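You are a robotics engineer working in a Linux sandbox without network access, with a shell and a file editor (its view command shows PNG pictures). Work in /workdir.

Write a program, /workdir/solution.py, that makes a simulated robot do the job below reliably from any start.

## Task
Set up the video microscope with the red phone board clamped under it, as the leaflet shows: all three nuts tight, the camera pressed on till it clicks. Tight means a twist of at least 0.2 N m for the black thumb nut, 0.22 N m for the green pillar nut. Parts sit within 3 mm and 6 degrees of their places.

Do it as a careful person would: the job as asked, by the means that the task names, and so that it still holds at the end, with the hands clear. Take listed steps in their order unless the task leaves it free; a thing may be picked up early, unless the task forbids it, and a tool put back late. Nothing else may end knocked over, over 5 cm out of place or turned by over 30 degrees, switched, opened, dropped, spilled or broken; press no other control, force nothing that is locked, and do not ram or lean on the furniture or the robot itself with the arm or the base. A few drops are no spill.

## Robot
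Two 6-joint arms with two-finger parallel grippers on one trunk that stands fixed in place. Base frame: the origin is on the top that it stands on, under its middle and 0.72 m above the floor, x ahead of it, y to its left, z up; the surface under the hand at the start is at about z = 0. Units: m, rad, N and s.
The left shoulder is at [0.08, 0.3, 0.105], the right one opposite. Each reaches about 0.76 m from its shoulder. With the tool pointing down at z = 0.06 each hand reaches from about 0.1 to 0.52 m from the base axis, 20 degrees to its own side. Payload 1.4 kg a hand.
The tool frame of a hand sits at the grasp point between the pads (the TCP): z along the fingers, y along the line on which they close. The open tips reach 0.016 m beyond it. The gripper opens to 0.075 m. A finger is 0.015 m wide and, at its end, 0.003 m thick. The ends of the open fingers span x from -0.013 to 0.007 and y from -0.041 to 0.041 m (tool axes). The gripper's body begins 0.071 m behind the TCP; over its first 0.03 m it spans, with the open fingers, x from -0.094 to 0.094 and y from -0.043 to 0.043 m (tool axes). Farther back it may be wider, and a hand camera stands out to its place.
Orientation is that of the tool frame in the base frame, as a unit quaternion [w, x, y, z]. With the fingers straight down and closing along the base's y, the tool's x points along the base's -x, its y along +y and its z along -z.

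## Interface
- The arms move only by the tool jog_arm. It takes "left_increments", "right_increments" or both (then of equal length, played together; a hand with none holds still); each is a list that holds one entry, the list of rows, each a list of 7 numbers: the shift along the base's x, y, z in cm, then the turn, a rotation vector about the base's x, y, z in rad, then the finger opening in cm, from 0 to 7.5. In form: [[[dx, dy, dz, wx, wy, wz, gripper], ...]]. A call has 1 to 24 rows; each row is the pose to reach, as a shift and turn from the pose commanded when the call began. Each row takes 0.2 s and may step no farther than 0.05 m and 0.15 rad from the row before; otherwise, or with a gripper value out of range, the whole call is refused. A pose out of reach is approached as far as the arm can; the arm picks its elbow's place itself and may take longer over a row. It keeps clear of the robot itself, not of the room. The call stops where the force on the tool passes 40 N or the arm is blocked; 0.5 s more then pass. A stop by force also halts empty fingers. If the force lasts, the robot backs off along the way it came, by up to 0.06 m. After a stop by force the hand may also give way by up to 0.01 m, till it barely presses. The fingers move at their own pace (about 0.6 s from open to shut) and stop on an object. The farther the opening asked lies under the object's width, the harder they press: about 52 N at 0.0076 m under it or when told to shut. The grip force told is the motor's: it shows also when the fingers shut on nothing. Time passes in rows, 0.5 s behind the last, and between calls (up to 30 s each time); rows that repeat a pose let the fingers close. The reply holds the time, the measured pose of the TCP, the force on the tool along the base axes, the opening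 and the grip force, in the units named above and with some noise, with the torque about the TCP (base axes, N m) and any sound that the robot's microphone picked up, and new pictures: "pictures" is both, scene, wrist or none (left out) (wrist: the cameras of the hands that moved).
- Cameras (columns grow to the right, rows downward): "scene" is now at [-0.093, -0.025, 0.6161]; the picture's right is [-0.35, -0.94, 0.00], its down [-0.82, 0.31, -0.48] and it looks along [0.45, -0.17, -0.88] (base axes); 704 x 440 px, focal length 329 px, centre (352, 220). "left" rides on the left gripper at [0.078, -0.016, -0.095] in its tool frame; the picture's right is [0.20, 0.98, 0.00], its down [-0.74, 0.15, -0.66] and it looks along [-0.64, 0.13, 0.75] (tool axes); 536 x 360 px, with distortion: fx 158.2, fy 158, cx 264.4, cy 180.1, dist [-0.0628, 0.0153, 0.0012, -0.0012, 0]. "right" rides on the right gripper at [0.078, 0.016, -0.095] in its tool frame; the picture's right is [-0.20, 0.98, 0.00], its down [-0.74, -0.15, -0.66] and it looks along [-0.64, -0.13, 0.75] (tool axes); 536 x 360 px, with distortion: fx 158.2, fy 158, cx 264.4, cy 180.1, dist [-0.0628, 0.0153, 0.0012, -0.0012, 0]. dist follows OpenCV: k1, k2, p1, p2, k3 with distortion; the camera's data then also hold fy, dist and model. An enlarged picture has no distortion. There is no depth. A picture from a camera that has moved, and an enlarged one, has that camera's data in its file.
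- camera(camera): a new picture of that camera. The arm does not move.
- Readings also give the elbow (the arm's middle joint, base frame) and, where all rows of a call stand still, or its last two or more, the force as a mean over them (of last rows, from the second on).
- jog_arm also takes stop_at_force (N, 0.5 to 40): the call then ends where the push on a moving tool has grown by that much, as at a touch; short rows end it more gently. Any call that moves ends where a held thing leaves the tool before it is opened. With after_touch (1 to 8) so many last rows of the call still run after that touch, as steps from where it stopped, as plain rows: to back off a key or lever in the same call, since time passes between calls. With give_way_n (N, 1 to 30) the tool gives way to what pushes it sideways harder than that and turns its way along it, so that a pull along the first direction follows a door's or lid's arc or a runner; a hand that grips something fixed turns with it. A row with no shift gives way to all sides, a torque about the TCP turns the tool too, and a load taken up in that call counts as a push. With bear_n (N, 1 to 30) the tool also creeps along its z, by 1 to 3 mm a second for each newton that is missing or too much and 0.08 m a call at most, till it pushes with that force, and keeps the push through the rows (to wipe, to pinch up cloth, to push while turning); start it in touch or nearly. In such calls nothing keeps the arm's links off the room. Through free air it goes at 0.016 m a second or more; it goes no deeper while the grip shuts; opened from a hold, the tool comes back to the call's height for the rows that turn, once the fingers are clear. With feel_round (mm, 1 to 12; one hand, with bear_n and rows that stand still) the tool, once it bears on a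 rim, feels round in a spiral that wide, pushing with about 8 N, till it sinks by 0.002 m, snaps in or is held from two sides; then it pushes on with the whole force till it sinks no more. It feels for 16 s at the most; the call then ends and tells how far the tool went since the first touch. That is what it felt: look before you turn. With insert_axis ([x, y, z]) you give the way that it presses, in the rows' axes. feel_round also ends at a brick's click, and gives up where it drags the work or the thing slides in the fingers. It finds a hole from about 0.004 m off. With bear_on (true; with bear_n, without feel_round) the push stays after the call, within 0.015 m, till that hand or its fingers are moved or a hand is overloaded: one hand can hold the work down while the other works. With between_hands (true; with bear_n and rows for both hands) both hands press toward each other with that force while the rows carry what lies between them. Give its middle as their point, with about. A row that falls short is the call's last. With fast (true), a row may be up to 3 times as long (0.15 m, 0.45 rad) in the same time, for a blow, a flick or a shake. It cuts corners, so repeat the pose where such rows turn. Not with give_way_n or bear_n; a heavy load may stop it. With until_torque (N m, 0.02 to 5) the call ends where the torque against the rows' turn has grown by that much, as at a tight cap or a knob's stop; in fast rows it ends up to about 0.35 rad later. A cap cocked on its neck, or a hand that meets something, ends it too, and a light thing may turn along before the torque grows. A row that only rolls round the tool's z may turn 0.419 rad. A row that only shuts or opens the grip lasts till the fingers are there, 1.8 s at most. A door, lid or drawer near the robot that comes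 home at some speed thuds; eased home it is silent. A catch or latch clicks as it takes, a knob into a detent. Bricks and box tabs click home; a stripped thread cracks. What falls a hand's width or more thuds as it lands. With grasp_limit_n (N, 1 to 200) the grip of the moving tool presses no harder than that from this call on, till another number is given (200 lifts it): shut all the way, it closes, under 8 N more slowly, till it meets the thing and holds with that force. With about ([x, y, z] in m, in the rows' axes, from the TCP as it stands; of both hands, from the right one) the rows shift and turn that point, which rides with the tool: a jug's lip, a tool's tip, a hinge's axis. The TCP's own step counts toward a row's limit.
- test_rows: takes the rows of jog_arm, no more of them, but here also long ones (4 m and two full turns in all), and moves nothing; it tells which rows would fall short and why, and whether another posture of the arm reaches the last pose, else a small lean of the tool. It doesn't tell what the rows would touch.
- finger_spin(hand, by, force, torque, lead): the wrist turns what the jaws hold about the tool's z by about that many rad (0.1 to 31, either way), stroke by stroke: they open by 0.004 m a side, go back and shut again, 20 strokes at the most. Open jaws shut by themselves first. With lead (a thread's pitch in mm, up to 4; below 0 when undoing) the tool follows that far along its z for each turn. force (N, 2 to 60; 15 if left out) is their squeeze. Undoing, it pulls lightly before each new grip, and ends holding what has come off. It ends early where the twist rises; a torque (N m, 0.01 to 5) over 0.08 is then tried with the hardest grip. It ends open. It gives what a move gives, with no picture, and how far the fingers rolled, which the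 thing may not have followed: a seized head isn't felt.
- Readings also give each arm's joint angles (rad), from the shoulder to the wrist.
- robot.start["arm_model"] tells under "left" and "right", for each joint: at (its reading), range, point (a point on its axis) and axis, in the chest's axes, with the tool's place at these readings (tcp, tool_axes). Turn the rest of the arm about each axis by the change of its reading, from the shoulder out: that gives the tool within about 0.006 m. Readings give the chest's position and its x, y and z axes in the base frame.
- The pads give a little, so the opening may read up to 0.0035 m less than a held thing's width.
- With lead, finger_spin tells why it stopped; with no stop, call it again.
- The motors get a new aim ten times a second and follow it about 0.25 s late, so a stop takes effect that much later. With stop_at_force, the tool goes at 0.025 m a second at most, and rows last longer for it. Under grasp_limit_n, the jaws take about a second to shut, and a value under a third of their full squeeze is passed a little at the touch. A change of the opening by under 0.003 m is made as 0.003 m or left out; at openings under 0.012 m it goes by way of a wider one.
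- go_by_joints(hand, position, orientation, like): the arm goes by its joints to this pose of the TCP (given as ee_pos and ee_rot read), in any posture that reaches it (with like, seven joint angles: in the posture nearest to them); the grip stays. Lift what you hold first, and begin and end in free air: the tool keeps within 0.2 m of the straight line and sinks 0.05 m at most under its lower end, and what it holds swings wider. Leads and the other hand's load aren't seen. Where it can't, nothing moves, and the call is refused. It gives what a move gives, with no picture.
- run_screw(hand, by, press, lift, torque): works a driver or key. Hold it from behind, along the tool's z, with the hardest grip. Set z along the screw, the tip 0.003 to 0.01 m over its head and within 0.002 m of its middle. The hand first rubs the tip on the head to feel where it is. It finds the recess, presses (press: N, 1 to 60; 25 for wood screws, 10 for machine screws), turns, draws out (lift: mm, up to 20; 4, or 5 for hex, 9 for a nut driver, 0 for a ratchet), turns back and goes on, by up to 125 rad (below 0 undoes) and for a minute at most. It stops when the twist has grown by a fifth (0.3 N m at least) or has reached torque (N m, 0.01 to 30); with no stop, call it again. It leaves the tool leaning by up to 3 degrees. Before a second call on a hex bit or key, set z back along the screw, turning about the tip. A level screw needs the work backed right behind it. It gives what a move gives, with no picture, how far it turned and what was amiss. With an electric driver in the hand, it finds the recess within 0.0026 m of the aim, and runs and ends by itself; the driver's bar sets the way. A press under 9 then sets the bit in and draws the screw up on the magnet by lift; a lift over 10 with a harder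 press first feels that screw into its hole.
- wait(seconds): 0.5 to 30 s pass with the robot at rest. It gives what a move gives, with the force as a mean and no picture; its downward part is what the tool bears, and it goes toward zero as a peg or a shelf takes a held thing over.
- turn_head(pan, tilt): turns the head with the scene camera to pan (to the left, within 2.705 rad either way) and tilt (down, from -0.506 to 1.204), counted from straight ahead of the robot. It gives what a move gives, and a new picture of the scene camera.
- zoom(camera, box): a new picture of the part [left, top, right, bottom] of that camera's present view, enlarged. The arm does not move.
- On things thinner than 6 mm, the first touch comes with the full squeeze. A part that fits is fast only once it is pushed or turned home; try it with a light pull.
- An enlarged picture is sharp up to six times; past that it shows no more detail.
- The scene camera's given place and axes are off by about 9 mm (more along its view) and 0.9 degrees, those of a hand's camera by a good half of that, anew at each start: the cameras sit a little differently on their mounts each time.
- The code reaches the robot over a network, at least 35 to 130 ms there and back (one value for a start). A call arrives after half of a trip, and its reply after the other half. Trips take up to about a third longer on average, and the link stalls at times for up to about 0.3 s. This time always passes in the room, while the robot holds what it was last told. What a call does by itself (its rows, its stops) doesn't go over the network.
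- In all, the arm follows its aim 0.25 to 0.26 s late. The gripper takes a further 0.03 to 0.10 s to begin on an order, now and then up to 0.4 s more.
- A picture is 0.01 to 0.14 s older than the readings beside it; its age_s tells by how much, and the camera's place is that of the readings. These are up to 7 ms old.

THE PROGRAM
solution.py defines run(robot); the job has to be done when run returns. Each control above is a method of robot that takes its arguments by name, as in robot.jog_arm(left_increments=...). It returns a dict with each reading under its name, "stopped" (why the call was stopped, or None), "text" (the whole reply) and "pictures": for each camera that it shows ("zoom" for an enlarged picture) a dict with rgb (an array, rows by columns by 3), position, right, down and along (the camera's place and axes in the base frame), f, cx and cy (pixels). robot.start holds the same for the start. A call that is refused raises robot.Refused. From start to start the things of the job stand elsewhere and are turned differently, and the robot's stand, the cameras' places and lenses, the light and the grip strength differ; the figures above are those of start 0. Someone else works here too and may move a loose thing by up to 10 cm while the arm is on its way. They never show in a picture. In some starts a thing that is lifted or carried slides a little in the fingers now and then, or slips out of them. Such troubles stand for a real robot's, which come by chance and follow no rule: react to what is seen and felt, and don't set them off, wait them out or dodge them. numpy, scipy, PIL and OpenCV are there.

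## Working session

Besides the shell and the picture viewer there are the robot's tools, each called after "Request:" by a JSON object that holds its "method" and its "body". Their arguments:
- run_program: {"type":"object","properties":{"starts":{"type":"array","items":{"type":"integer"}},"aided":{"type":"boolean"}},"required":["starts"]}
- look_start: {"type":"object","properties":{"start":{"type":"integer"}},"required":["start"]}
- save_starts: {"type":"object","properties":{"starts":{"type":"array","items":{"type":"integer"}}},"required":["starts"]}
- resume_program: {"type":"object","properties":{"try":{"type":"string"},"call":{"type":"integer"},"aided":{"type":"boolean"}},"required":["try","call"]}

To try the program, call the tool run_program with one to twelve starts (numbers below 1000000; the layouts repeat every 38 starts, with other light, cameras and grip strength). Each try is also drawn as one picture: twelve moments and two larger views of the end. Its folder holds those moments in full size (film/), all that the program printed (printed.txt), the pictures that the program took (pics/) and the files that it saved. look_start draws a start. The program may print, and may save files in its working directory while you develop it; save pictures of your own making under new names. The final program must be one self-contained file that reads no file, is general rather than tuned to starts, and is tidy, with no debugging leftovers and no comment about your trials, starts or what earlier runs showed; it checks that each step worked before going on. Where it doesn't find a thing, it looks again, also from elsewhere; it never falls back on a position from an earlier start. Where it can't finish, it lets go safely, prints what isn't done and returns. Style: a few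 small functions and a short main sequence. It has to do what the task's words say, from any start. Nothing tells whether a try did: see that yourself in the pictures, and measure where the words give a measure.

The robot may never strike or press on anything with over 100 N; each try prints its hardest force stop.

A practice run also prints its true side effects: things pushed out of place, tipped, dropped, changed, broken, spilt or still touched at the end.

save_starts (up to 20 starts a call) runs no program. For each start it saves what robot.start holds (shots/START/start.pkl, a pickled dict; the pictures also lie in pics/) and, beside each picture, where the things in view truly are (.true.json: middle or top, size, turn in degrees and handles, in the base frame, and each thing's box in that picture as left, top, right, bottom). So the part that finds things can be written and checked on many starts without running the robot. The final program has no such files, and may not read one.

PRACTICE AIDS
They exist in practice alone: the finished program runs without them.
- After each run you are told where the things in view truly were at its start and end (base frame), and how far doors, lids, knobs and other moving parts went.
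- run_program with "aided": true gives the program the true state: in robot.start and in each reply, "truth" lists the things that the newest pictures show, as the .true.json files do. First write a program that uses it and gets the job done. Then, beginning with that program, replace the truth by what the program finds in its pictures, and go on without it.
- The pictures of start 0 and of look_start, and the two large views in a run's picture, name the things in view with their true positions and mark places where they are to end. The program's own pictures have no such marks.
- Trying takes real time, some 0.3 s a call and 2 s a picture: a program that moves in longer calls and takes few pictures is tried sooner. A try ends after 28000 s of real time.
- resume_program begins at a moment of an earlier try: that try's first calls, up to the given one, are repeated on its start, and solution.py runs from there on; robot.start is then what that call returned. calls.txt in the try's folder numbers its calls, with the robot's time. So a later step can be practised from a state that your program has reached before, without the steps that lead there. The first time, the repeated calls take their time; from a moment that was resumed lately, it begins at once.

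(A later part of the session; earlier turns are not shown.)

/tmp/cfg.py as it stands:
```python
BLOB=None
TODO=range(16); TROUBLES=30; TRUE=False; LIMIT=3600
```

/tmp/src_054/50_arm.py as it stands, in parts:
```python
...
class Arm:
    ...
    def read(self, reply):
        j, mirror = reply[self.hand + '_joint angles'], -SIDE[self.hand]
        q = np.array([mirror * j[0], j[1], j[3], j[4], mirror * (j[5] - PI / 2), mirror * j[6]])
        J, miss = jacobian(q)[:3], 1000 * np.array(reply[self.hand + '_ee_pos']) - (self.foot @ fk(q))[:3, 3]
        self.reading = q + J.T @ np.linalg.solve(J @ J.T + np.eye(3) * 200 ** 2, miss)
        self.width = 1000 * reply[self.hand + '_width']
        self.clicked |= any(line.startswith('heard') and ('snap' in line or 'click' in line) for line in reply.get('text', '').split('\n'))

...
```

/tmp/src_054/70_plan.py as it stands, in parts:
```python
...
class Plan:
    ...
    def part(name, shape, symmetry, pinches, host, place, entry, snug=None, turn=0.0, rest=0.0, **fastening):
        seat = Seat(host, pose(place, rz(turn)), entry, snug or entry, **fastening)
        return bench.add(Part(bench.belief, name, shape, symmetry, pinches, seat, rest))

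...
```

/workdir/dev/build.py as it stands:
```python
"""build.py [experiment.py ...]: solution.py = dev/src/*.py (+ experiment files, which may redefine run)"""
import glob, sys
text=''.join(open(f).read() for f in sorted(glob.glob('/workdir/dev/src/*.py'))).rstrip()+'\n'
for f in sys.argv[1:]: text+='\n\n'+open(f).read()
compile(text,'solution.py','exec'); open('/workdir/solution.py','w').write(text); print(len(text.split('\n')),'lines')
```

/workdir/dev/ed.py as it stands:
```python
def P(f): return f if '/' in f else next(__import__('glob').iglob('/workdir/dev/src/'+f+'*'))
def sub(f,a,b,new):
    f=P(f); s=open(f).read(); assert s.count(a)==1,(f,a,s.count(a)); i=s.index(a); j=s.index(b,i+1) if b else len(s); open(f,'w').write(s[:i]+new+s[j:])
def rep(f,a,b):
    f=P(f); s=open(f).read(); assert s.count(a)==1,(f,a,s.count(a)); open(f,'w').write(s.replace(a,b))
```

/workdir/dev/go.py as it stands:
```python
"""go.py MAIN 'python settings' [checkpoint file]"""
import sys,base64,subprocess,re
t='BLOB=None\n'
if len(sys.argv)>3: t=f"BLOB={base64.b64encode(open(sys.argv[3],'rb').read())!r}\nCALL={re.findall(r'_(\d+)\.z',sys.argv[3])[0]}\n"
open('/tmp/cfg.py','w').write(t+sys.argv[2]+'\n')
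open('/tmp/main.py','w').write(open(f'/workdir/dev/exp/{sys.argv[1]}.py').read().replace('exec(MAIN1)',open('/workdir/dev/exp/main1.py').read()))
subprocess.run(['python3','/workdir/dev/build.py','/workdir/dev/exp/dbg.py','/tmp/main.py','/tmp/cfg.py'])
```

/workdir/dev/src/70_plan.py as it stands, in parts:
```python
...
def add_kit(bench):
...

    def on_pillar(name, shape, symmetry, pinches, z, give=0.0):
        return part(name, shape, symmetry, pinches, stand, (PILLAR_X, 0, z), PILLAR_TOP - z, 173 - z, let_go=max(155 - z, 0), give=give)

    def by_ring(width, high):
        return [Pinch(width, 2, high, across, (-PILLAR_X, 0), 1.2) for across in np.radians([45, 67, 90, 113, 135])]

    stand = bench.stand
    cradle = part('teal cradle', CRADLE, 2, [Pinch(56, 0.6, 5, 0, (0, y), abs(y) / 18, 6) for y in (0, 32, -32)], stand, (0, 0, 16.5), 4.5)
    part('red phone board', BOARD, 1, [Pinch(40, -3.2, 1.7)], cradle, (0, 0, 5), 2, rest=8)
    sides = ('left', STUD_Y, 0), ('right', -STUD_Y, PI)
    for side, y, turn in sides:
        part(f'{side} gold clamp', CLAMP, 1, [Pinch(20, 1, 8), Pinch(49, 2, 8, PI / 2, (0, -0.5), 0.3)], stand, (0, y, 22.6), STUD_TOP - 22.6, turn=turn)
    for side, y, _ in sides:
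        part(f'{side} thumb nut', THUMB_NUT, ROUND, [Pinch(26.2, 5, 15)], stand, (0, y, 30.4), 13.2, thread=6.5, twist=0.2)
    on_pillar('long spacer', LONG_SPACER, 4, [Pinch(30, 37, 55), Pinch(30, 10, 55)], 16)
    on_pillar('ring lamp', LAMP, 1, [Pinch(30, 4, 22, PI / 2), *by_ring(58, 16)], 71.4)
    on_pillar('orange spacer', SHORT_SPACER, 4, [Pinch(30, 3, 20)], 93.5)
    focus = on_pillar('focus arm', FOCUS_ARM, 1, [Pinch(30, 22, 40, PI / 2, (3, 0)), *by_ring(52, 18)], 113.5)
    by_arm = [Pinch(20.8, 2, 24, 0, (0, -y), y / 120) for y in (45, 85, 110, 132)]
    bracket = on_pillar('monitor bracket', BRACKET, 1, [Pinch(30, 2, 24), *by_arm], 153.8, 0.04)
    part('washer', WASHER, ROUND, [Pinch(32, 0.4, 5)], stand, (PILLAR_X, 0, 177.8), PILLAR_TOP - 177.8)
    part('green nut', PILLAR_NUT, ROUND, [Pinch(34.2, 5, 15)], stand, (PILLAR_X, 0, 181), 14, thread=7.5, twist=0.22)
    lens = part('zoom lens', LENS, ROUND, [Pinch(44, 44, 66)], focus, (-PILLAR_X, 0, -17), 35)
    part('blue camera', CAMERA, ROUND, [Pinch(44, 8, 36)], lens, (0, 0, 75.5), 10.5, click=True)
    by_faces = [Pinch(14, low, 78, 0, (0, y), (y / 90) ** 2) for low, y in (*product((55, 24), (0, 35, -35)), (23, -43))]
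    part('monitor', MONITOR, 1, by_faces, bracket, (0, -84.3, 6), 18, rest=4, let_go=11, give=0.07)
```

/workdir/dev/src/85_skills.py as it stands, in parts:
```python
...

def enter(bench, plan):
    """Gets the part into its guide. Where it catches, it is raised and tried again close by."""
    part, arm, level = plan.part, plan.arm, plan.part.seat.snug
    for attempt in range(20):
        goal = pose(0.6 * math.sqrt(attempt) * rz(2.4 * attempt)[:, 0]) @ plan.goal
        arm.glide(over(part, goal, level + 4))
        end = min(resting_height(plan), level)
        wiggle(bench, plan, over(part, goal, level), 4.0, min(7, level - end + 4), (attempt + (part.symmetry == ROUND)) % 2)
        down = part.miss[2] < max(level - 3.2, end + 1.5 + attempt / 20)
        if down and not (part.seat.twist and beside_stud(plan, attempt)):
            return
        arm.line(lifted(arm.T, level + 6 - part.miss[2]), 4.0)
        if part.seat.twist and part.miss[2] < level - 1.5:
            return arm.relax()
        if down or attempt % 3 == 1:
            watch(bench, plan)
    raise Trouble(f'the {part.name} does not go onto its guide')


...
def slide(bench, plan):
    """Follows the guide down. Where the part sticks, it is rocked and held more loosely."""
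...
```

```bash
cd /workdir; w(){ awk -F'[][ ]' -v a=$2 -v b=$3 '$2>=a && $2<=b' runs/$1/dbg.txt | grep -v "stand:" | grep -v "find merit" | cut -c1-190 ; echo; }; w 052_start29 68 79; w 052_start33 56 67; w 054_start39 56 110; grep -h "grip (0, 6)" runs/05[2-4]_*/dbg.txt | awk '{print $7"/"$9}' | tr '\n' ' '
```

```text
[69 108s] FOUND right gold clamp [140. -62.  -0.] up 1.00 views 3
[69 108s] STAND [276. -86.] 0
[69 108s] CHECKPOINT 0 69
[69 108s] ===== teal cradle left pinch 0 tilt 0s-14 drop 0 sweep 0 cost 1.6 STOPOVER [200. 190.] from [187. 198.   0.] cpu 7
[71 125s] see#36 l teal cradle: ok sc 0.96 n 249 moved (-1.2 1.9 0.6 | 0.5 0.2 -0.2) sd (2.9 2.9 1.7 | 0.6 0.6 1.3) px/mm 2.1
[72 127s]   settle l 1 calls, miss (-0.4 0.2 -0.2 | 0.1 0.2 -0.1) F [ 0.5  0.1 -0.3] sag 
[73 127s] see#37 l teal cradle: ok sc 0.95 n 344 moved (0.2 -0.1 0.0 | 0.0 -0.1 0.1) sd (1.2 1.2 0.6 | 0.3 0.3 1.2) px/mm 2.6
[74 130s]   settle l 1 calls, miss (-0.2 -0.3 -0.5 | -0.0 0.1 0.1) F [ 0.6  0.9 -0.2] sag 
[75 133s]   grip (0, 6) width 60.8 squeeze 3.4
[76 136s] TEXT jog_arm ['stopped in row 5 (left hand): the held thing left the tool; the commanded pose is now the measured one']
[77 138s] TROUBLE the teal cradle slipped out of the fingers; trying again in ['lift', 'lift', 'line', 'send', 'send']
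[78 140s]   grip (75.0,) width 75.2 squeeze 0.2
[79 142s] SEARCH teal cradle

[57 104s]   grip (69,) width 69.1 squeeze 0.1
[59 110s] see#37 r teal cradle: ok sc 0.90 n 253 moved (-4.4 2.1 1.6 | 0.4 0.8 0.4) sd (3.1 3.5 2.5 | 0.7 0.6 1.3) px/mm 2.1
[60 112s]   settle r 1 calls, miss (-0.2 0.5 0.2 | -0.0 0.1 0.2) F [0.  0.4 0.1] sag 
[61 112s] see#38 r teal cradle: ok sc 0.91 n 327 moved (0.6 0.1 0.2 | 0.2 -0.0 -0.2) sd (1.4 1.2 0.7 | 0.3 0.4 1.2) px/mm 2.5
[62 115s]   settle r 1 calls, miss (0.2 0.0 -0.5 | 0.1 0.2 -0.1) F [-0.7  0.   0.5] sag 
[63 119s]   grip (0, 6) width 54.6 squeeze 8.7
[64 120s] TEXT jog_arm ['stopped in row 4 (right hand): the held thing left the tool; the commanded pose is now the measured one']
[65 122s] TROUBLE the teal cradle slipped out of the fingers; trying again in ['deliver', 'lift', 'lift', 'line', 'send', 'send']
[66 124s]   grip (69,) width 69.4 squeeze 0.0
[67 126s] SEARCH teal cradle

[56 92s] see#36 r fingers: ok sc 0.95 n 303 moved (0.0 0.0 -0.0 | 0.0 -0.1 -0.0) sd (0.2 0.2 0.2 | 0.2 0.2 0.2) px/mm 2.6
[56 92s] STAND [ 280. -385.] 0
[56 92s] CHECKPOINT 0 56
[56 92s] ===== teal cradle right pinch 0 tilt 20s14 drop 0 sweep 0 cost 1.8 STOPOVER [150.  40.] from [ 455. -402.    0.] cpu 5 LEAN 0.00 j3 0.007
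[58 120s] see#37 r teal cradle: ok sc 0.89 n 318 moved (-0.6 0.2 2.7 | -0.1 0.0 -0.0) sd (3.3 3.1 2.7 | 0.5 0.6 1.3) px/mm 2.4
[59 122s]   settle r 1 calls, miss (-0.1 0.5 -0.3 | 0.3 0.1 0.1) F [-0.4 -0.1 -0.2] sag 
[60 122s] see#38 r teal cradle: ok sc 0.88 n 369 moved (-0.4 -0.5 -0.2 | 0.0 0.0 -0.0) sd (1.2 1.5 0.6 | 0.3 0.3 1.2) px/mm 3.1
[62 128s]   settle r 2 calls, miss (0.8 0.5 -0.1 | -0.1 -0.1 0.1) F [ 0.6  0.8 -0.3] sag [ 1. -2. -0. -0.  2. -0.]
[63 130s] TEXT jog_arm ['stopped in row 1 (right hand): the held thing left the tool; the commanded pose is now the measured one']
[64 131s]   grip (0, 20.0) width 2.8 squeeze 0.0
[64 131s] TROUBLE the fingers did not shut on the teal cradle; trying again in ['fetch', 'take_hold']
[65 133s]   grip (75.0,) width 74.4 squeeze 0.1
[65 133s] ===== teal cradle right pinch 0 tilt 20s14 drop 0 sweep 0 cost 2.4 STOPOVER [150.  40.] from [ 455. -402.    0.] cpu 5 LEAN 0.00 j3 0.003
[68 140s] see#39 r teal cradle: ok sc 0.91 n 305 moved (3.5 -2.6 -0.0 | 0.1 0.1 4.0) sd (12.1 12.1 0.7 | 0.3 0.3 11.5) px/mm 2.4
[69 143s]   settle r 1 calls, miss (0.1 0.0 -0.6 | 0.2 0.2 0.1) F [-1.1 -1.2  0.2] sag 
[70 143s] see#40 r teal cradle: ok sc 0.90 n 362 moved (-0.4 0.2 -0.4 | -0.0 0.0 -0.2) sd (1.3 1.5 0.6 | 0.3 0.3 1.2) px/mm 3.1
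[71 146s]   settle r 1 calls, miss (0.0 -1.2 0.1 | -0.1 0.0 0.1) F [-1.8  0.1 -0.7] sag 
[72 149s]   grip (0, 20.0) width 53.6 squeeze 18.3
[74 151s] see#41 r teal cradle: ok sc 0.86 n 358 moved (8.3 3.0 -1.9 | 0.8 -0.9 -1.1) sd (2.3 1.0 2.6 | 1.5 1.8 1.5) px/mm 2.8
[75 151s] see#42 s teal cradle: ok sc 0.72 n 168 moved (-0.3 -1.0 -0.3 | -0.1 0.5 0.2) sd (1.3 1.5 0.9 | 0.3 0.3 0.5) px/mm 2.2
[75 151s] in hand (-7.5 -0.2 5.1 | -0.1 -0.9 1.1)
[78 179s] see#43 r teal cradle: ok sc 0.91 n 371 moved (0.1 0.3 -0.2 | 0.1 -0.1 0.0) sd (0.2 0.4 0.4 | 0.2 0.3 0.2) px/mm 3.1
[79 182s]   settle r 1 calls, miss (1.1 -1.1 -1.8 | -0.2 0.0 0.1) F [ 0.3  0.3 -0.6] sag 
[82 186s]   grip (69,) width 68.5 squeeze 0.1
[83 188s] ===== teal cradle right pinch 0 tilt 0 drop 0 sweep 0 cost 0.7  from [151.  40.   0.] cpu 0 LEAN 0.00 j3 0.009
[86 190s] see#44 r teal cradle: ok sc 0.89 n 246 moved (-1.7 -3.8 3.6 | -0.2 0.3 0.0) sd (3.9 4.4 3.0 | 0.7 0.6 2.6) px/mm 2.1
[87 192s]   settle r 1 calls, miss (1.4 -1.0 -0.8 | -0.1 0.0 0.2) F [0.4 3.4 0.3] sag 
[88 192s] see#45 r teal cradle: ok sc 0.92 n 339 moved (1.2 -0.3 0.2 | 0.3 0.2 -0.1) sd (1.4 1.2 0.7 | 0.3 0.4 1.2) px/mm 2.6
[89 195s]   settle r 1 calls, miss (1.0 0.2 0.2 | 0.0 -0.0 0.2) F [-0.7 -0.6 -1.4] sag 
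[90 198s]   grip (0, 6) width 54.6 squeeze 8.6
[92 200s] see#46 r teal cradle: ok sc 0.96 n 346 moved (0.0 0.9 -1.4 | 1.2 0.3 -0.3) sd (0.2 0.7 1.0 | 1.1 0.4 0.4) px/mm 2.6
[93 200s] see#47 s teal cradle: ok sc 0.83 n 206 moved (0.9 0.3 -0.9 | 0.4 0.8 0.3) sd (1.9 1.6 0.9 | 0.4 0.4 0.6) px/mm 3.2
[93 200s] in hand (-0.5 0.1 1.2 | -0.4 -1.2 0.2)
[96 245s] attend 393 mm 33 deg
[99 245s] see#50 r teal cradle: ok sc 0.93 n 346 moved (-0.0 -0.2 -0.5 | 0.1 -0.1 -0.1) sd (0.2 0.4 0.7 | 0.8 0.4 0.3) px/mm 2.6
[100 245s] see#52 r teal cradle: ok sc 0.94 n 345 moved (-0.0 -0.1 -0.1 | 0.0 -0.0 -0.0) sd (0.2 0.3 0.4 | 0.3 0.3 0.2) px/mm 2.6
[101 245s] see#54 l teal cradle: ok sc 0.81 n 296 moved (0.2 -1.0 0.3 | 0.9 0.2 -0.1) sd (0.2 0.4 0.5 | 0.3 0.3 0.3) px/mm 2.7
[102 245s] see#56 s teal cradle: ok sc 0.87 n 291 moved (0.2 3.7 1.6 | 0.1 0.9 -0.3) sd (0.3 1.3 0.8 | 0.3 0.3 0.3) px/mm 2.5
[103 245s] see#58 r teal cradle: ok sc 0.95 n 378 moved (-0.0 -0.2 -0.3 | -0.1 -0.1 0.0) sd (0.1 0.2 0.2 | 0.2 0.2 0.2) px/mm 3.0
[104 248s] TEXT jog_arm ['stopped in row 5 (right hand): the held thing left the tool; the commanded pose is now the measured one']
[105 250s] TROUBLE the teal cradle slipped out of the fingers; trying again in ['deliver', 'carry', 'settle', 'settle', 'glide', 'send', 'send']
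[106 251s]   grip (69,) width 68.5 squeeze 0.1
[109 251s] see#62 r teal cradle: ok sc 0.88 n 146 moved (0.1 -0.1 -0.5 | 0.2 0.3 0.4) sd (0.7 0.7 1.2 | 1.2 1.2 1.2) px/mm 1.2
[110 251s] see#64 l teal cradle: ok sc 0.91 n 155 moved (0.0 0.3 0.5 | -0.1 -0.2 -0.1) sd (0.3 0.5 0.7 | 0.4 0.6 0.3) px/mm 1.5

60.8/3.4 54.5/7.3 54.7/8.9 54.4/8.0 54.6/8.7 54.6/7.8 54.6/7.6 54.6/8.9 55.1/4.8 54.8/8.2 54.7/10.0 54.7/7.6 54.7/9.3 55.0/5.5 54.4/7.7 54.7/8.7 54.7/9.0 54.7/9.9 54.6/9.8 55.2/5.8 54.5/7.2 55.2/5.7 55.0/6.2 54.5/8.4 54.5/7.8 54.6/8.6 54.6/8.1 54.7/8.9 54.4/8.9 54.4/8.2 54.4/7.4 55.0/5.2 54.4/8.0 54.7/9.4 54.9/4.9 
```

```bash
cd /workdir; cat > /tmp/e4.py <<'EOF'
exec(open('/workdir/dev/ed.py').read())
rep('90',"""            enter(bench, plan)
            slide(bench, plan)
    if part.seat.twist:
""","""            enter(bench, plan)
            if not part.seat.twist:
                slide(bench, plan)
    if part.seat.twist:
""")
rep('70',"14, thread=7.5, twist=0.22","14, thread=8.0, twist=0.22")
rep('70',"abs(y) / 18, 6)","abs(y) / 18, 12)")
EOF
python3 /tmp/e4.py; python3 dev/go.py main1 "TODO=range(16); TROUBLES=30; TRUE=False; LIMIT=3600"; rm -rf /tmp/src_055; cp -r dev/src /tmp/src_055; free -m
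```

```text
2827 lines
               total        used        free      shared  buff/cache   available
Mem:            3984         456        3157          13         667        3528
Swap:              0           0           0
```

Request:
{"method": "run_program", "body": {"starts": [42,44,45,48,49,51,52,53,54,55,56]}}

```text
start 42: the program ran to its end; ended at 2132 s after 1085 calls; force stops 0; side effects: none; picture: runs/055_start42/film.png
truly, at the start (base frame, m): teal board cradle middle [0.311, 0.17, 0.004], turned 91.0 degrees; red phone board middle [0.328, 0.051, 0.01], turned -87.0 degrees; gold board clamp middle [0.467, 0.141, 0.004], turned -64.0 degrees; gold board clamp middle [0.43, -0.034, 0.004], turned -18.0 degrees; long black spacer middle [0.179, -0.086, 0.028], turned -23.0 degrees; short orange spacer middle [0.638, -0.031, 0.01], turned 63.0 degrees; white ring lamp middle [0.256, -0.282, 0.011], turned -88.0 degrees; grey focus arm middle [0.329, -0.379, 0.02], turned -109.0 degrees; black zoom lens middle [0.443, -0.328, 0.043], turned 2.0 degrees; black monitor bracket middle [0.235, -0.553, 0.012], turned -73.0 degrees; thick silver washer middle [0.563, -0.055, 0.003], turned -140.0 degrees; small white monitor middle [0.507, 0.039, 0.043], turned -109.0 degrees; black thumb nut middle [0.453, 0.23, 0.008], turned 60.0 degrees; black thumb nut middle [0.401, 0.246, 0.008], turned -3.0 degrees; blue microscope camera middle [0.482, -0.201, 0.02], turned -158.0 degrees; green pillar nut middle [0.436, -0.459, 0.008], turned 154.0 degrees
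truly, at the end (base frame, m): teal board cradle middle [0.277, -0.135, 0.02], turned 90.0 degrees; red phone board middle [0.277, -0.136, 0.023], turned -90.0 degrees; gold board clamp middle [0.277, -0.201, 0.026], turned -90.0 degrees; gold board clamp middle [0.277, -0.07, 0.026], turned 90.0 degrees; long black spacer middle [0.36, -0.135, 0.043], turned -90.0 degrees; white ring lamp middle [0.311, -0.134, 0.082], turned -91.0 degrees; grey focus arm middle [0.313, -0.135, 0.132], turned -90.0 degrees; black zoom lens middle [0.277, -0.135, 0.137], turned 17.0 degrees; black monitor bracket middle [0.36, -0.199, 0.164], turned -90.0 degrees; thick silver washer middle [0.361, -0.135, 0.179], turned -120.0 degrees; small white monitor middle [0.36, -0.219, 0.196], turned -90.0 degrees; black thumb nut middle [0.277, -0.069, 0.038], turned 54.0 degrees; black thumb nut middle [0.277, -0.201, 0.038], turned -51.0 degrees; blue microscope camera middle [0.276, -0.135, 0.19], turned -149.0 degrees; green pillar nut middle [0.36, -0.135, 0.189], turned 118.0 degrees

start 44: the program ran to its end; ended at 48 s after 28 calls; force stops 0; side effects: none; picture: runs/055_start44/film.png
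truly, at the start (base frame, m): teal board cradle middle [0.45, -0.11, 0.004], turned 111.0 degrees; red phone board middle [0.397, 0.106, 0.01], turned -98.0 degrees; gold board clamp middle [0.282, 0.254, 0.004], turned 11.0 degrees; gold board clamp middle [0.667, 0.079, 0.004], turned -62.0 degrees; long black spacer middle [0.491, 0.193, 0.028], turned -161.0 degrees; short orange spacer middle [0.416, 0.248, 0.01], turned -81.0 degrees; white ring lamp middle [0.312, -0.235, 0.011], turned -90.0 degrees; grey focus arm middle [0.339, -0.346, 0.02], turned 25.0 degrees; black zoom lens middle [0.477, -0.471, 0.043], turned 1.0 degrees; black monitor bracket middle [0.181, -0.476, 0.012], turned 22.0 degrees; thick silver washer middle [0.422, -0.014, 0.003], turned -108.0 degrees; small white monitor middle [0.515, 0.068, 0.043], turned -106.0 degrees; black thumb nut middle [0.287, 0.197, 0.008], turned 168.0 degrees; black thumb nut middle [0.585, 0.113, 0.008], turned -118.0 degrees; blue microscope camera middle [0.443, -0.3, 0.02], turned -179.0 degrees; green pillar nut middle [0.432, -0.234, 0.008], turned 138.0 degrees
truly, at the end (base frame, m): teal board cradle middle [0.45, -0.11, 0.004], turned 111.0 degrees; red phone board middle [0.397, 0.106, 0.01], turned -98.0 degrees; gold board clamp middle [0.282, 0.254, 0.004], turned 11.0 degrees; gold board clamp middle [0.667, 0.079, 0.004], turned -62.0 degrees; long black spacer middle [0.491, 0.193, 0.028], turned -161.0 degrees; short orange spacer middle [0.416, 0.248, 0.01], turned -81.0 degrees; white ring lamp middle [0.312, -0.235, 0.011], turned -90.0 degrees; grey focus arm middle [0.339, -0.346, 0.02], turned 25.0 degrees; black zoom lens middle [0.477, -0.471, 0.043], turned 1.0 degrees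; black monitor bracket middle [0.181, -0.476, 0.012], turned 22.0 degrees; thick silver washer middle [0.422, -0.014, 0.003], turned -108.0 degrees; small white monitor middle [0.515, 0.068, 0.043], turned -106.0 degrees; black thumb nut middle [0.287, 0.197, 0.008], turned 168.0 degrees; black thumb nut middle [0.585, 0.113, 0.008], turned -118.0 degrees; blue microscope camera middle [0.443, -0.3, 0.02], turned -179.0 degrees; green pillar nut middle [0.432, -0.234, 0.008], turned 138.0 degrees
  File "solution.py", line 1413, in find
    raise Trouble('there is no clear way for the arm')
<run_path>.Trouble: there is no clear way for the arm

start 45: the program ran to its end; ended at 1968 s after 988 calls; force stops 0; side effects: none; picture: runs/055_start45/film.png
truly, at the start (base frame, m): teal board cradle middle [0.125, -0.123, 0.004], turned 74.0 degrees; red phone board middle [0.356, 0.034, 0.01], turned -75.0 degrees; gold board clamp middle [0.129, -0.021, 0.004], turned -63.0 degrees; gold board clamp middle [0.199, -0.027, 0.004], turned -6.0 degrees; long black spacer middle [0.447, 0.023, 0.028], turned -26.0 degrees; short orange spacer middle [0.227, 0.035, 0.01], turned 128.0 degrees; white ring lamp middle [0.466, -0.226, 0.011], turned -13.0 degrees; grey focus arm middle [0.324, -0.348, 0.02], turned -69.0 degrees; black zoom lens middle [0.46, -0.394, 0.043], turned 160.0 degrees; black monitor bracket middle [0.171, -0.45, 0.012], turned -17.0 degrees; thick silver washer middle [0.162, -0.28, 0.003], turned -14.0 degrees; small white monitor middle [0.598, -0.114, 0.043], turned -68.0 degrees; black thumb nut middle [0.501, -0.09, 0.008], turned 45.0 degrees; black thumb nut middle [0.384, 0.19, 0.008], turned -174.0 degrees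; blue microscope camera middle [0.472, -0.496, 0.02], turned 159.0 degrees; green pillar nut middle [0.262, -0.552, 0.008], turned -15.0 degrees
truly, at the end (base frame, m): teal board cradle middle [0.277, -0.185, 0.02], turned 90.0 degrees; red phone board middle [0.278, -0.185, 0.023], turned -90.0 degrees; gold board clamp middle [0.278, -0.12, 0.026], turned 90.0 degrees; gold board clamp middle [0.277, -0.251, 0.026], turned -90.0 degrees; long black spacer middle [0.36, -0.185, 0.043], turned -90.0 degrees; white ring lamp middle [0.311, -0.186, 0.082], turned -89.0 degrees; grey focus arm middle [0.313, -0.186, 0.132], turned -89.0 degrees; black zoom lens middle [0.277, -0.187, 0.137], turned -170.0 degrees; black monitor bracket middle [0.362, -0.249, 0.164], turned -89.0 degrees; thick silver washer middle [0.36, -0.185, 0.179], turned -82.0 degrees; small white monitor middle [0.362, -0.269, 0.196], turned -89.0 degrees; black thumb nut middle [0.277, -0.119, 0.038], turned 8.0 degrees; black thumb nut middle [0.277, -0.251, 0.038], turned 132.0 degrees; blue microscope camera middle [0.277, -0.187, 0.19], turned -137.0 degrees; green pillar nut middle [0.36, -0.185, 0.189], turned -31.0 degrees

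start 48: the program ran to its end; ended at 1932 s after 1020 calls; force stops 0; side effects: none; picture: runs/055_start48/film.png
truly, at the start (base frame, m): teal board cradle middle [0.124, -0.083, 0.004], turned -55.0 degrees; red phone board middle [0.301, 0.088, 0.01], turned -110.0 degrees; gold board clamp middle [0.31, 0.25, 0.004], turned 97.0 degrees; gold board clamp middle [0.525, 0.274, 0.004], turned -93.0 degrees; long black spacer middle [0.374, 0.258, 0.028], turned 119.0 degrees; short orange spacer middle [0.438, 0.059, 0.01], turned 114.0 degrees; white ring lamp middle [0.389, -0.423, 0.011], turned -170.0 degrees; grey focus arm middle [0.243, -0.358, 0.02], turned 8.0 degrees; black zoom lens middle [0.223, -0.247, 0.043], turned 47.0 degrees; black monitor bracket middle [0.222, -0.5, 0.012], turned 6.0 degrees; thick silver washer middle [0.434, -0.066, 0.003], turned -150.0 degrees; small white monitor middle [0.564, 0.08, 0.043], turned -102.0 degrees; black thumb nut middle [0.391, 0.164, 0.008], turned -117.0 degrees; black thumb nut middle [0.066, 0.108, 0.008], turned 4.0 degrees; blue microscope camera middle [0.601, -0.025, 0.02], turned 167.0 degrees; green pillar nut middle [0.429, -0.13, 0.008], turned -37.0 degrees
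truly, at the end (base frame, m): teal board cradle middle [0.276, -0.085, 0.02], turned -90.0 degrees; red phone board middle [0.276, -0.085, 0.023], turned -90.0 degrees; gold board clamp middle [0.277, -0.019, 0.026], turned 90.0 degrees; gold board clamp middle [0.277, -0.15, 0.026], turned -90.0 degrees; long black spacer middle [0.359, -0.085, 0.043], turned 89.0 degrees; short orange spacer middle [0.36, -0.085, 0.103], turned 89.0 degrees; white ring lamp middle [0.311, -0.085, 0.082], turned -90.0 degrees; grey focus arm middle [0.313, -0.084, 0.132], turned -91.0 degrees; black zoom lens middle [0.276, -0.084, 0.137], turned 93.0 degrees; black monitor bracket middle [0.358, -0.149, 0.164], turned -91.0 degrees; thick silver washer middle [0.36, -0.086, 0.179], turned -166.0 degrees; small white monitor middle [0.358, -0.169, 0.196], turned -91.0 degrees; black thumb nut middle [0.276, -0.151, 0.038], turned -149.0 degrees; black thumb nut middle [0.277, -0.019, 0.038], turned 82.0 degrees; blue microscope camera middle [0.276, -0.084, 0.19], turned -178.0 degrees; green pillar nut middle [0.36, -0.085, 0.189], turned 171.0 degrees

start 49: the program ran to its end; ended at 2211 s after 1153 calls; force stops 0; side effects: none; picture: runs/055_start49/film.png
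truly, at the start (base frame, m): teal board cradle middle [0.207, 0.214, 0.004], turned 144.0 degrees; red phone board middle [0.324, 0.224, 0.01], turned -106.0 degrees; gold board clamp middle [0.381, 0.349, 0.004], turned -84.0 degrees; gold board clamp middle [0.148, 0.021, 0.004], turned -178.0 degrees; long black spacer middle [0.402, -0.131, 0.028], turned -132.0 degrees; short orange spacer middle [0.279, 0.336, 0.01], turned -103.0 degrees; white ring lamp middle [0.602, 0.09, 0.011], turned 148.0 degrees; grey focus arm middle [0.144, -0.142, 0.02], turned -43.0 degrees; black zoom lens middle [0.462, -0.048, 0.043], turned 102.0 degrees; black monitor bracket middle [0.316, -0.4, 0.012], turned 19.0 degrees; thick silver washer middle [0.168, -0.275, 0.003], turned -156.0 degrees; small white monitor middle [0.499, 0.227, 0.043], turned -99.0 degrees; black thumb nut middle [0.577, 0.28, 0.008], turned -53.0 degrees; black thumb nut middle [0.431, 0.177, 0.008], turned 42.0 degrees; blue microscope camera middle [0.473, 0.043, 0.02], turned -94.0 degrees; green pillar nut middle [0.391, -0.232, 0.008], turned -174.0 degrees
truly, at the end (base frame, m): teal board cradle middle [0.277, 0.015, 0.02], turned 90.0 degrees; red phone board middle [0.277, 0.015, 0.023], turned -90.0 degrees; gold board clamp middle [0.278, 0.081, 0.026], turned 90.0 degrees; gold board clamp middle [0.276, -0.051, 0.026], turned -90.0 degrees; short orange spacer middle [0.36, 0.015, 0.103], turned 180.0 degrees; white ring lamp middle [0.311, 0.015, 0.082], turned -90.0 degrees; grey focus arm middle [0.313, 0.015, 0.132], turned -90.0 degrees; black zoom lens middle [0.277, 0.015, 0.137], turned 117.0 degrees; black monitor bracket middle [0.36, -0.049, 0.164], turned -90.0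 degrees; thick silver washer middle [0.36, 0.015, 0.179], turned 157.0 degrees; small white monitor middle [0.359, -0.069, 0.196], turned -90.0 degrees; black thumb nut middle [0.277, -0.051, 0.038], turned -70.0 degrees; black thumb nut middle [0.277, 0.081, 0.038], turned 47.0 degrees; blue microscope camera middle [0.277, 0.015, 0.19], turned -116.0 degrees; green pillar nut middle [0.36, 0.015, 0.189], turned 154.0 degrees

start 51: the program ran to its end; ended at 1905 s after 969 calls; force stops 0; side effects: none; picture: runs/055_start51/film.png
truly, at the start (base frame, m): teal board cradle middle [0.562, 0.25, 0.004], turned 49.0 degrees; red phone board middle [0.338, 0.088, 0.01], turned -59.0 degrees; gold board clamp middle [0.457, 0.038, 0.004], turned 168.0 degrees; gold board clamp middle [0.486, 0.15, 0.004], turned 79.0 degrees; long black spacer middle [0.27, 0.203, 0.028], turned -8.0 degrees; short orange spacer middle [0.56, -0.056, 0.01], turned 0.0 degrees; white ring lamp middle [0.254, -0.274, 0.011], turned 126.0 degrees; grey focus arm middle [0.357, -0.391, 0.02], turned -90.0 degrees; black zoom lens middle [0.098, -0.148, 0.043], turned 4.0 degrees; black monitor bracket middle [0.201, -0.453, 0.012], turned 178.0 degrees; thick silver washer middle [0.442, -0.107, 0.003], turned -14.0 degrees; small white monitor middle [0.571, 0.051, 0.043], turned -55.0 degrees; black thumb nut middle [0.488, 0.092, 0.008], turned 83.0 degrees; black thumb nut middle [0.199, 0.252, 0.008], turned 9.0 degrees; blue microscope camera middle [0.432, -0.308, 0.02], turned -1.0 degrees; green pillar nut middle [0.426, -0.207, 0.008], turned 1.0 degrees
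truly, at the end (base frame, m): teal board cradle middle [0.277, -0.085, 0.02], turned -90.0 degrees; red phone board middle [0.277, -0.085, 0.023], turned -90.0 degrees; gold board clamp middle [0.277, -0.019, 0.026], turned 90.0 degrees; gold board clamp middle [0.277, -0.15, 0.026], turned -90.0 degrees; short orange spacer middle [0.36, -0.085, 0.103], turned 0.0 degrees; white ring lamp middle [0.312, -0.084, 0.082], turned -90.0 degrees; grey focus arm middle [0.313, -0.085, 0.132], turned -90.0 degrees; black zoom lens middle [0.277, -0.085, 0.137], turned -4.0 degrees; black monitor bracket middle [0.36, -0.148, 0.164], turned -90.0 degrees; thick silver washer middle [0.361, -0.085, 0.179], turned -69.0 degrees; small white monitor middle [0.36, -0.169, 0.196], turned -90.0 degrees; black thumb nut middle [0.277, -0.019, 0.038], turned 97.0 degrees; black thumb nut middle [0.277, -0.151, 0.038], turned 69.0 degrees; blue microscope camera middle [0.276, -0.085, 0.19], turned 47.0 degrees; green pillar nut middle [0.36, -0.085, 0.189], turned -18.0 degrees

start 52: the program ran to its end; ended at 1856 s after 980 calls; force stops 0; side effects: none; picture: runs/055_start52/film.png
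truly, at the start (base frame, m): teal board cradle middle [0.159, 0.075, 0.004], turned 179.0 degrees; red phone board middle [0.379, 0.111, 0.01], turned -95.0 degrees; gold board clamp middle [0.421, 0.225, 0.004], turned 46.0 degrees; gold board clamp middle [0.144, 0.16, 0.004], turned 150.0 degrees; long black spacer middle [0.476, -0.205, 0.028], turned 154.0 degrees; short orange spacer middle [0.538, 0.073, 0.01], turned 109.0 degrees; white ring lamp middle [0.461, -0.094, 0.011], turned -23.0 degrees; grey focus arm middle [0.129, -0.055, 0.02], turned 14.0 degrees; black zoom lens middle [0.307, -0.298, 0.043], turned -103.0 degrees; black monitor bracket middle [0.288, -0.421, 0.012], turned -157.0 degrees; thick silver washer middle [0.098, -0.169, 0.003], turned 66.0 degrees; small white monitor middle [0.449, 0.127, 0.043], turned -92.0 degrees; black thumb nut middle [0.594, 0.036, 0.008], turned -158.0 degrees; black thumb nut middle [0.424, 0.009, 0.008], turned -160.0 degrees; blue microscope camera middle [0.392, -0.275, 0.02], turned 23.0 degrees; green pillar nut middle [0.32, -0.222, 0.008], turned 148.0 degrees
truly, at the end (base frame, m): teal board cradle middle [0.276, -0.085, 0.02], turned -90.0 degrees; red phone board middle [0.276, -0.085, 0.023], turned -90.0 degrees; gold board clamp middle [0.276, -0.15, 0.026], turned -89.0 degrees; gold board clamp middle [0.277, -0.019, 0.026], turned 90.0 degrees; short orange spacer middle [0.359, -0.085, 0.103], turned 90.0 degrees; white ring lamp middle [0.311, -0.085, 0.082], turned -90.0 degrees; grey focus arm middle [0.312, -0.085, 0.132], turned -90.0 degrees; black zoom lens middle [0.277, -0.085, 0.137], turned -44.0 degrees; black monitor bracket middle [0.359, -0.149, 0.164], turned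 -90.0 degrees; thick silver washer middle [0.36, -0.085, 0.179], turned -82.0 degrees; small white monitor middle [0.359, -0.169, 0.196], turned -90.0 degrees; black thumb nut middle [0.277, -0.151, 0.038], turned -171.0 degrees; black thumb nut middle [0.276, -0.019, 0.038], turned 3.0 degrees; blue microscope camera middle [0.277, -0.085, 0.19], turned -24.0 degrees; green pillar nut middle [0.36, -0.085, 0.189], turned 28.0 degrees

start 53: the program ran to its end; ended at 1991 s after 1045 calls; force stops 0; side effects: none; picture: runs/055_start53/film.png
truly, at the start (base frame, m): teal board cradle middle [0.246, 0.273, 0.004], turned -91.0 degrees; red phone board middle [0.335, 0.206, 0.01], turned -82.0 degrees; gold board clamp middle [0.589, 0.228, 0.004], turned -178.0 degrees; gold board clamp middle [0.122, 0.035, 0.004], turned -8.0 degrees; long black spacer middle [0.543, 0.129, 0.028], turned -33.0 degrees; short orange spacer middle [0.541, 0.36, 0.01], turned 8.0 degrees; white ring lamp middle [0.193, -0.384, 0.011], turned -54.0 degrees; grey focus arm middle [0.35, -0.2, 0.02], turned -124.0 degrees; black zoom lens middle [0.467, -0.018, 0.043], turned -127.0 degrees; black monitor bracket middle [0.341, -0.352, 0.012], turned 97.0 degrees; thick silver washer middle [0.182, -0.121, 0.003], turned -19.0 degrees; small white monitor middle [0.45, 0.139, 0.043], turned -93.0 degrees; black thumb nut middle [0.506, 0.19, 0.008], turned 174.0 degrees; black thumb nut middle [0.402, 0.215, 0.008], turned 114.0 degrees; blue microscope camera middle [0.488, -0.128, 0.02], turned 156.0 degrees; green pillar nut middle [0.069, -0.141, 0.008], turned -19.0 degrees
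truly, at the end (base frame, m): teal board cradle middle [0.277, 0.015, 0.02], turned -89.0 degrees; red phone board middle [0.277, 0.015, 0.023], turned -89.0 degrees; gold board clamp middle [0.277, -0.05, 0.026], turned -90.0 degrees; gold board clamp middle [0.276, 0.08, 0.026], turned 90.0 degrees; long black spacer middle [0.36, 0.015, 0.043], turned 0.0 degrees; short orange spacer middle [0.36, 0.015, 0.103], turned -1.0 degrees; white ring lamp middle [0.311, 0.016, 0.082], turned -90.0 degrees; grey focus arm middle [0.313, 0.016, 0.132], turned -91.0 degrees; black zoom lens middle [0.277, 0.016, 0.137], turned -128.0 degrees; black monitor bracket middle [0.359, -0.049, 0.164], turned -91.0 degrees; thick silver washer middle [0.36, 0.015, 0.179], turned -42.0 degrees; small white monitor middle [0.358, -0.069, 0.196], turned -91.0 degrees; black thumb nut middle [0.277, -0.051, 0.038], turned 110.0 degrees; black thumb nut middle [0.277, 0.081, 0.038], turned 102.0 degrees; blue microscope camera middle [0.277, 0.016, 0.19], turned -173.0 degrees; green pillar nut middle [0.36, 0.015, 0.189], turned -77.0 degrees

start 54: the program ran to its end; ended at 1810 s after 960 calls; force stops 0; side effects: none; picture: runs/055_start54/film.png
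truly, at the start (base frame, m): teal board cradle middle [0.147, 0.107, 0.004], turned -127.0 degrees; red phone board middle [0.38, 0.283, 0.01], turned -94.0 degrees; gold board clamp middle [0.268, 0.28, 0.004], turned 142.0 degrees; gold board clamp middle [0.174, 0.455, 0.004], turned 5.0 degrees; long black spacer middle [0.177, 0.318, 0.028], turned -179.0 degrees; short orange spacer middle [0.546, 0.197, 0.01], turned -7.0 degrees; white ring lamp middle [0.317, -0.094, 0.011], turned 134.0 degrees; grey focus arm middle [0.468, -0.236, 0.02], turned -91.0 degrees; black zoom lens middle [0.442, 0.161, 0.043], turned 146.0 degrees; black monitor bracket middle [0.264, -0.25, 0.012], turned 175.0 degrees; thick silver washer middle [0.522, 0.125, 0.003], turned 13.0 degrees; small white monitor middle [0.468, 0.321, 0.043], turned -75.0 degrees; black thumb nut middle [0.277, 0.376, 0.008], turned -18.0 degrees; black thumb nut middle [0.361, 0.384, 0.008], turned 48.0 degrees; blue microscope camera middle [0.184, -0.049, 0.02], turned -105.0 degrees; green pillar nut middle [0.488, 0.047, 0.008], turned 1.0 degrees
truly, at the end (base frame, m): teal board cradle middle [0.277, 0.115, 0.02], turned -89.0 degrees; red phone board middle [0.277, 0.114, 0.023], turned -89.0 degrees; gold board clamp middle [0.277, 0.049, 0.026], turned -90.0 degrees; gold board clamp middle [0.277, 0.18, 0.026], turned 90.0 degrees; long black spacer middle [0.36, 0.115, 0.043], turned 0.0 degrees; white ring lamp middle [0.312, 0.115, 0.082], turned -90.0 degrees; grey focus arm middle [0.313, 0.116, 0.132], turned -91.0 degrees; black zoom lens middle [0.277, 0.117, 0.137], turned 144.0 degrees; black monitor bracket middle [0.359, 0.051, 0.164], turned -91.0 degrees; thick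 silver washer middle [0.36, 0.115, 0.179], turned 40.0 degrees; small white monitor middle [0.358, 0.031, 0.196], turned -91.0 degrees; black thumb nut middle [0.277, 0.049, 0.038], turned -116.0 degrees; black thumb nut middle [0.277, 0.181, 0.038], turned 20.0 degrees; blue microscope camera middle [0.277, 0.117, 0.19], turned -81.0 degrees; green pillar nut middle [0.36, 0.115, 0.189], turned -143.0 degrees

start 55: the program ran to its end; ended at 1820 s after 964 calls; force stops 0; side effects: none; picture: runs/055_start55/film.png
truly, at the start (base frame, m): teal board cradle middle [0.261, 0.11, 0.004], turned -91.0 degrees; red phone board middle [0.393, 0.115, 0.01], turned -110.0 degrees; gold board clamp middle [0.15, 0.008, 0.004], turned 28.0 degrees; gold board clamp middle [0.108, 0.118, 0.004], turned 64.0 degrees; long black spacer middle [0.166, -0.147, 0.028], turned 24.0 degrees; short orange spacer middle [0.218, 0.254, 0.01], turned 42.0 degrees; white ring lamp middle [0.255, -0.265, 0.011], turned -81.0 degrees; grey focus arm middle [0.444, -0.147, 0.02], turned 17.0 degrees; black zoom lens middle [0.313, -0.514, 0.043], turned 136.0 degrees; black monitor bracket middle [0.22, -0.433, 0.012], turned -8.0 degrees; thick silver washer middle [0.476, 0.047, 0.003], turned -2.0 degrees; small white monitor middle [0.597, 0.041, 0.043], turned -118.0 degrees; black thumb nut middle [0.572, 0.165, 0.008], turned 54.0 degrees; black thumb nut middle [0.455, -0.016, 0.008], turned -19.0 degrees; blue microscope camera middle [0.481, -0.283, 0.02], turned -169.0 degrees; green pillar nut middle [0.34, -0.398, 0.008], turned -53.0 degrees
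truly, at the end (base frame, m): teal board cradle middle [0.277, -0.085, 0.02], turned -90.0 degrees; red phone board middle [0.277, -0.085, 0.023], turned -90.0 degrees; gold board clamp middle [0.277, -0.151, 0.026], turned -90.0 degrees; gold board clamp middle [0.277, -0.019, 0.026], turned 90.0 degrees; long black spacer middle [0.36, -0.085, 0.043], turned -1.0 degrees; short orange spacer middle [0.359, -0.085, 0.103], turned -90.0 degrees; white ring lamp middle [0.311, -0.085, 0.082], turned -90.0 degrees; grey focus arm middle [0.312, -0.085, 0.132], turned -90.0 degrees; black zoom lens middle [0.277, -0.085, 0.137], turned -131.0 degrees; black monitor bracket middle [0.359, -0.149, 0.164], turned -91.0 degrees; thick silver washer middle [0.36, -0.085, 0.179], turned -68.0 degrees; small white monitor middle [0.359, -0.169, 0.196], turned -91.0 degrees; black thumb nut middle [0.277, -0.151, 0.038], turned 53.0 degrees; black thumb nut middle [0.277, -0.019, 0.038], turned 159.0 degrees; blue microscope camera middle [0.277, -0.085, 0.19], turned -122.0 degrees; green pillar nut middle [0.36, -0.085, 0.189], turned -72.0 degrees

start 56: the program ran to its end; ended at 1768 s after 946 calls; force stops 0; side effects: none; picture: runs/055_start56/film.png
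truly, at the start (base frame, m): teal board cradle middle [0.188, 0.101, 0.004], turned 101.0 degrees; red phone board middle [0.292, 0.091, 0.01], turned -108.0 degrees; gold board clamp middle [0.36, 0.244, 0.004], turned -169.0 degrees; gold board clamp middle [0.517, 0.136, 0.004], turned 51.0 degrees; long black spacer middle [0.083, 0.131, 0.028], turned 53.0 degrees; short orange spacer middle [0.301, 0.192, 0.01], turned 28.0 degrees; white ring lamp middle [0.326, -0.251, 0.011], turned -90.0 degrees; grey focus arm middle [0.31, -0.339, 0.02], turned -96.0 degrees; black zoom lens middle [0.467, -0.184, 0.043], turned 158.0 degrees; black monitor bracket middle [0.207, -0.408, 0.012], turned 1.0 degrees; thick silver washer middle [0.411, 0.063, 0.003], turned 44.0 degrees; small white monitor middle [0.577, -0.005, 0.043], turned -90.0 degrees; black thumb nut middle [0.545, 0.218, 0.008], turned 112.0 degrees; black thumb nut middle [0.492, -0.003, 0.008], turned 174.0 degrees; blue microscope camera middle [0.219, -0.478, 0.02], turned -81.0 degrees; green pillar nut middle [0.451, -0.063, 0.008], turned 125.0 degrees
truly, at the end (base frame, m): teal board cradle middle [0.277, -0.085, 0.02], turned 90.0 degrees; red phone board middle [0.277, -0.086, 0.023], turned -90.0 degrees; gold board clamp middle [0.277, -0.019, 0.026], turned 91.0 degrees; gold board clamp middle [0.277, -0.15, 0.026], turned -89.0 degrees; short orange spacer middle [0.36, -0.084, 0.103], turned 0.0 degrees; white ring lamp middle [0.311, -0.084, 0.082], turned -90.0 degrees; grey focus arm middle [0.313, -0.084, 0.132], turned -91.0 degrees; black zoom lens middle [0.276, -0.083, 0.137], turned 155.0 degrees; black monitor bracket middle [0.359, -0.148, 0.164], turned -91.0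 degrees; thick silver washer middle [0.36, -0.085, 0.179], turned -25.0 degrees; small white monitor middle [0.358, -0.168, 0.196], turned -91.0 degrees; black thumb nut middle [0.277, -0.151, 0.038], turned 100.0 degrees; black thumb nut middle [0.277, -0.019, 0.038], turned -171.0 degrees; blue microscope camera middle [0.276, -0.084, 0.19], turned 4.0 degrees; green pillar nut middle [0.36, -0.085, 0.189], turned 70.0 degrees
```

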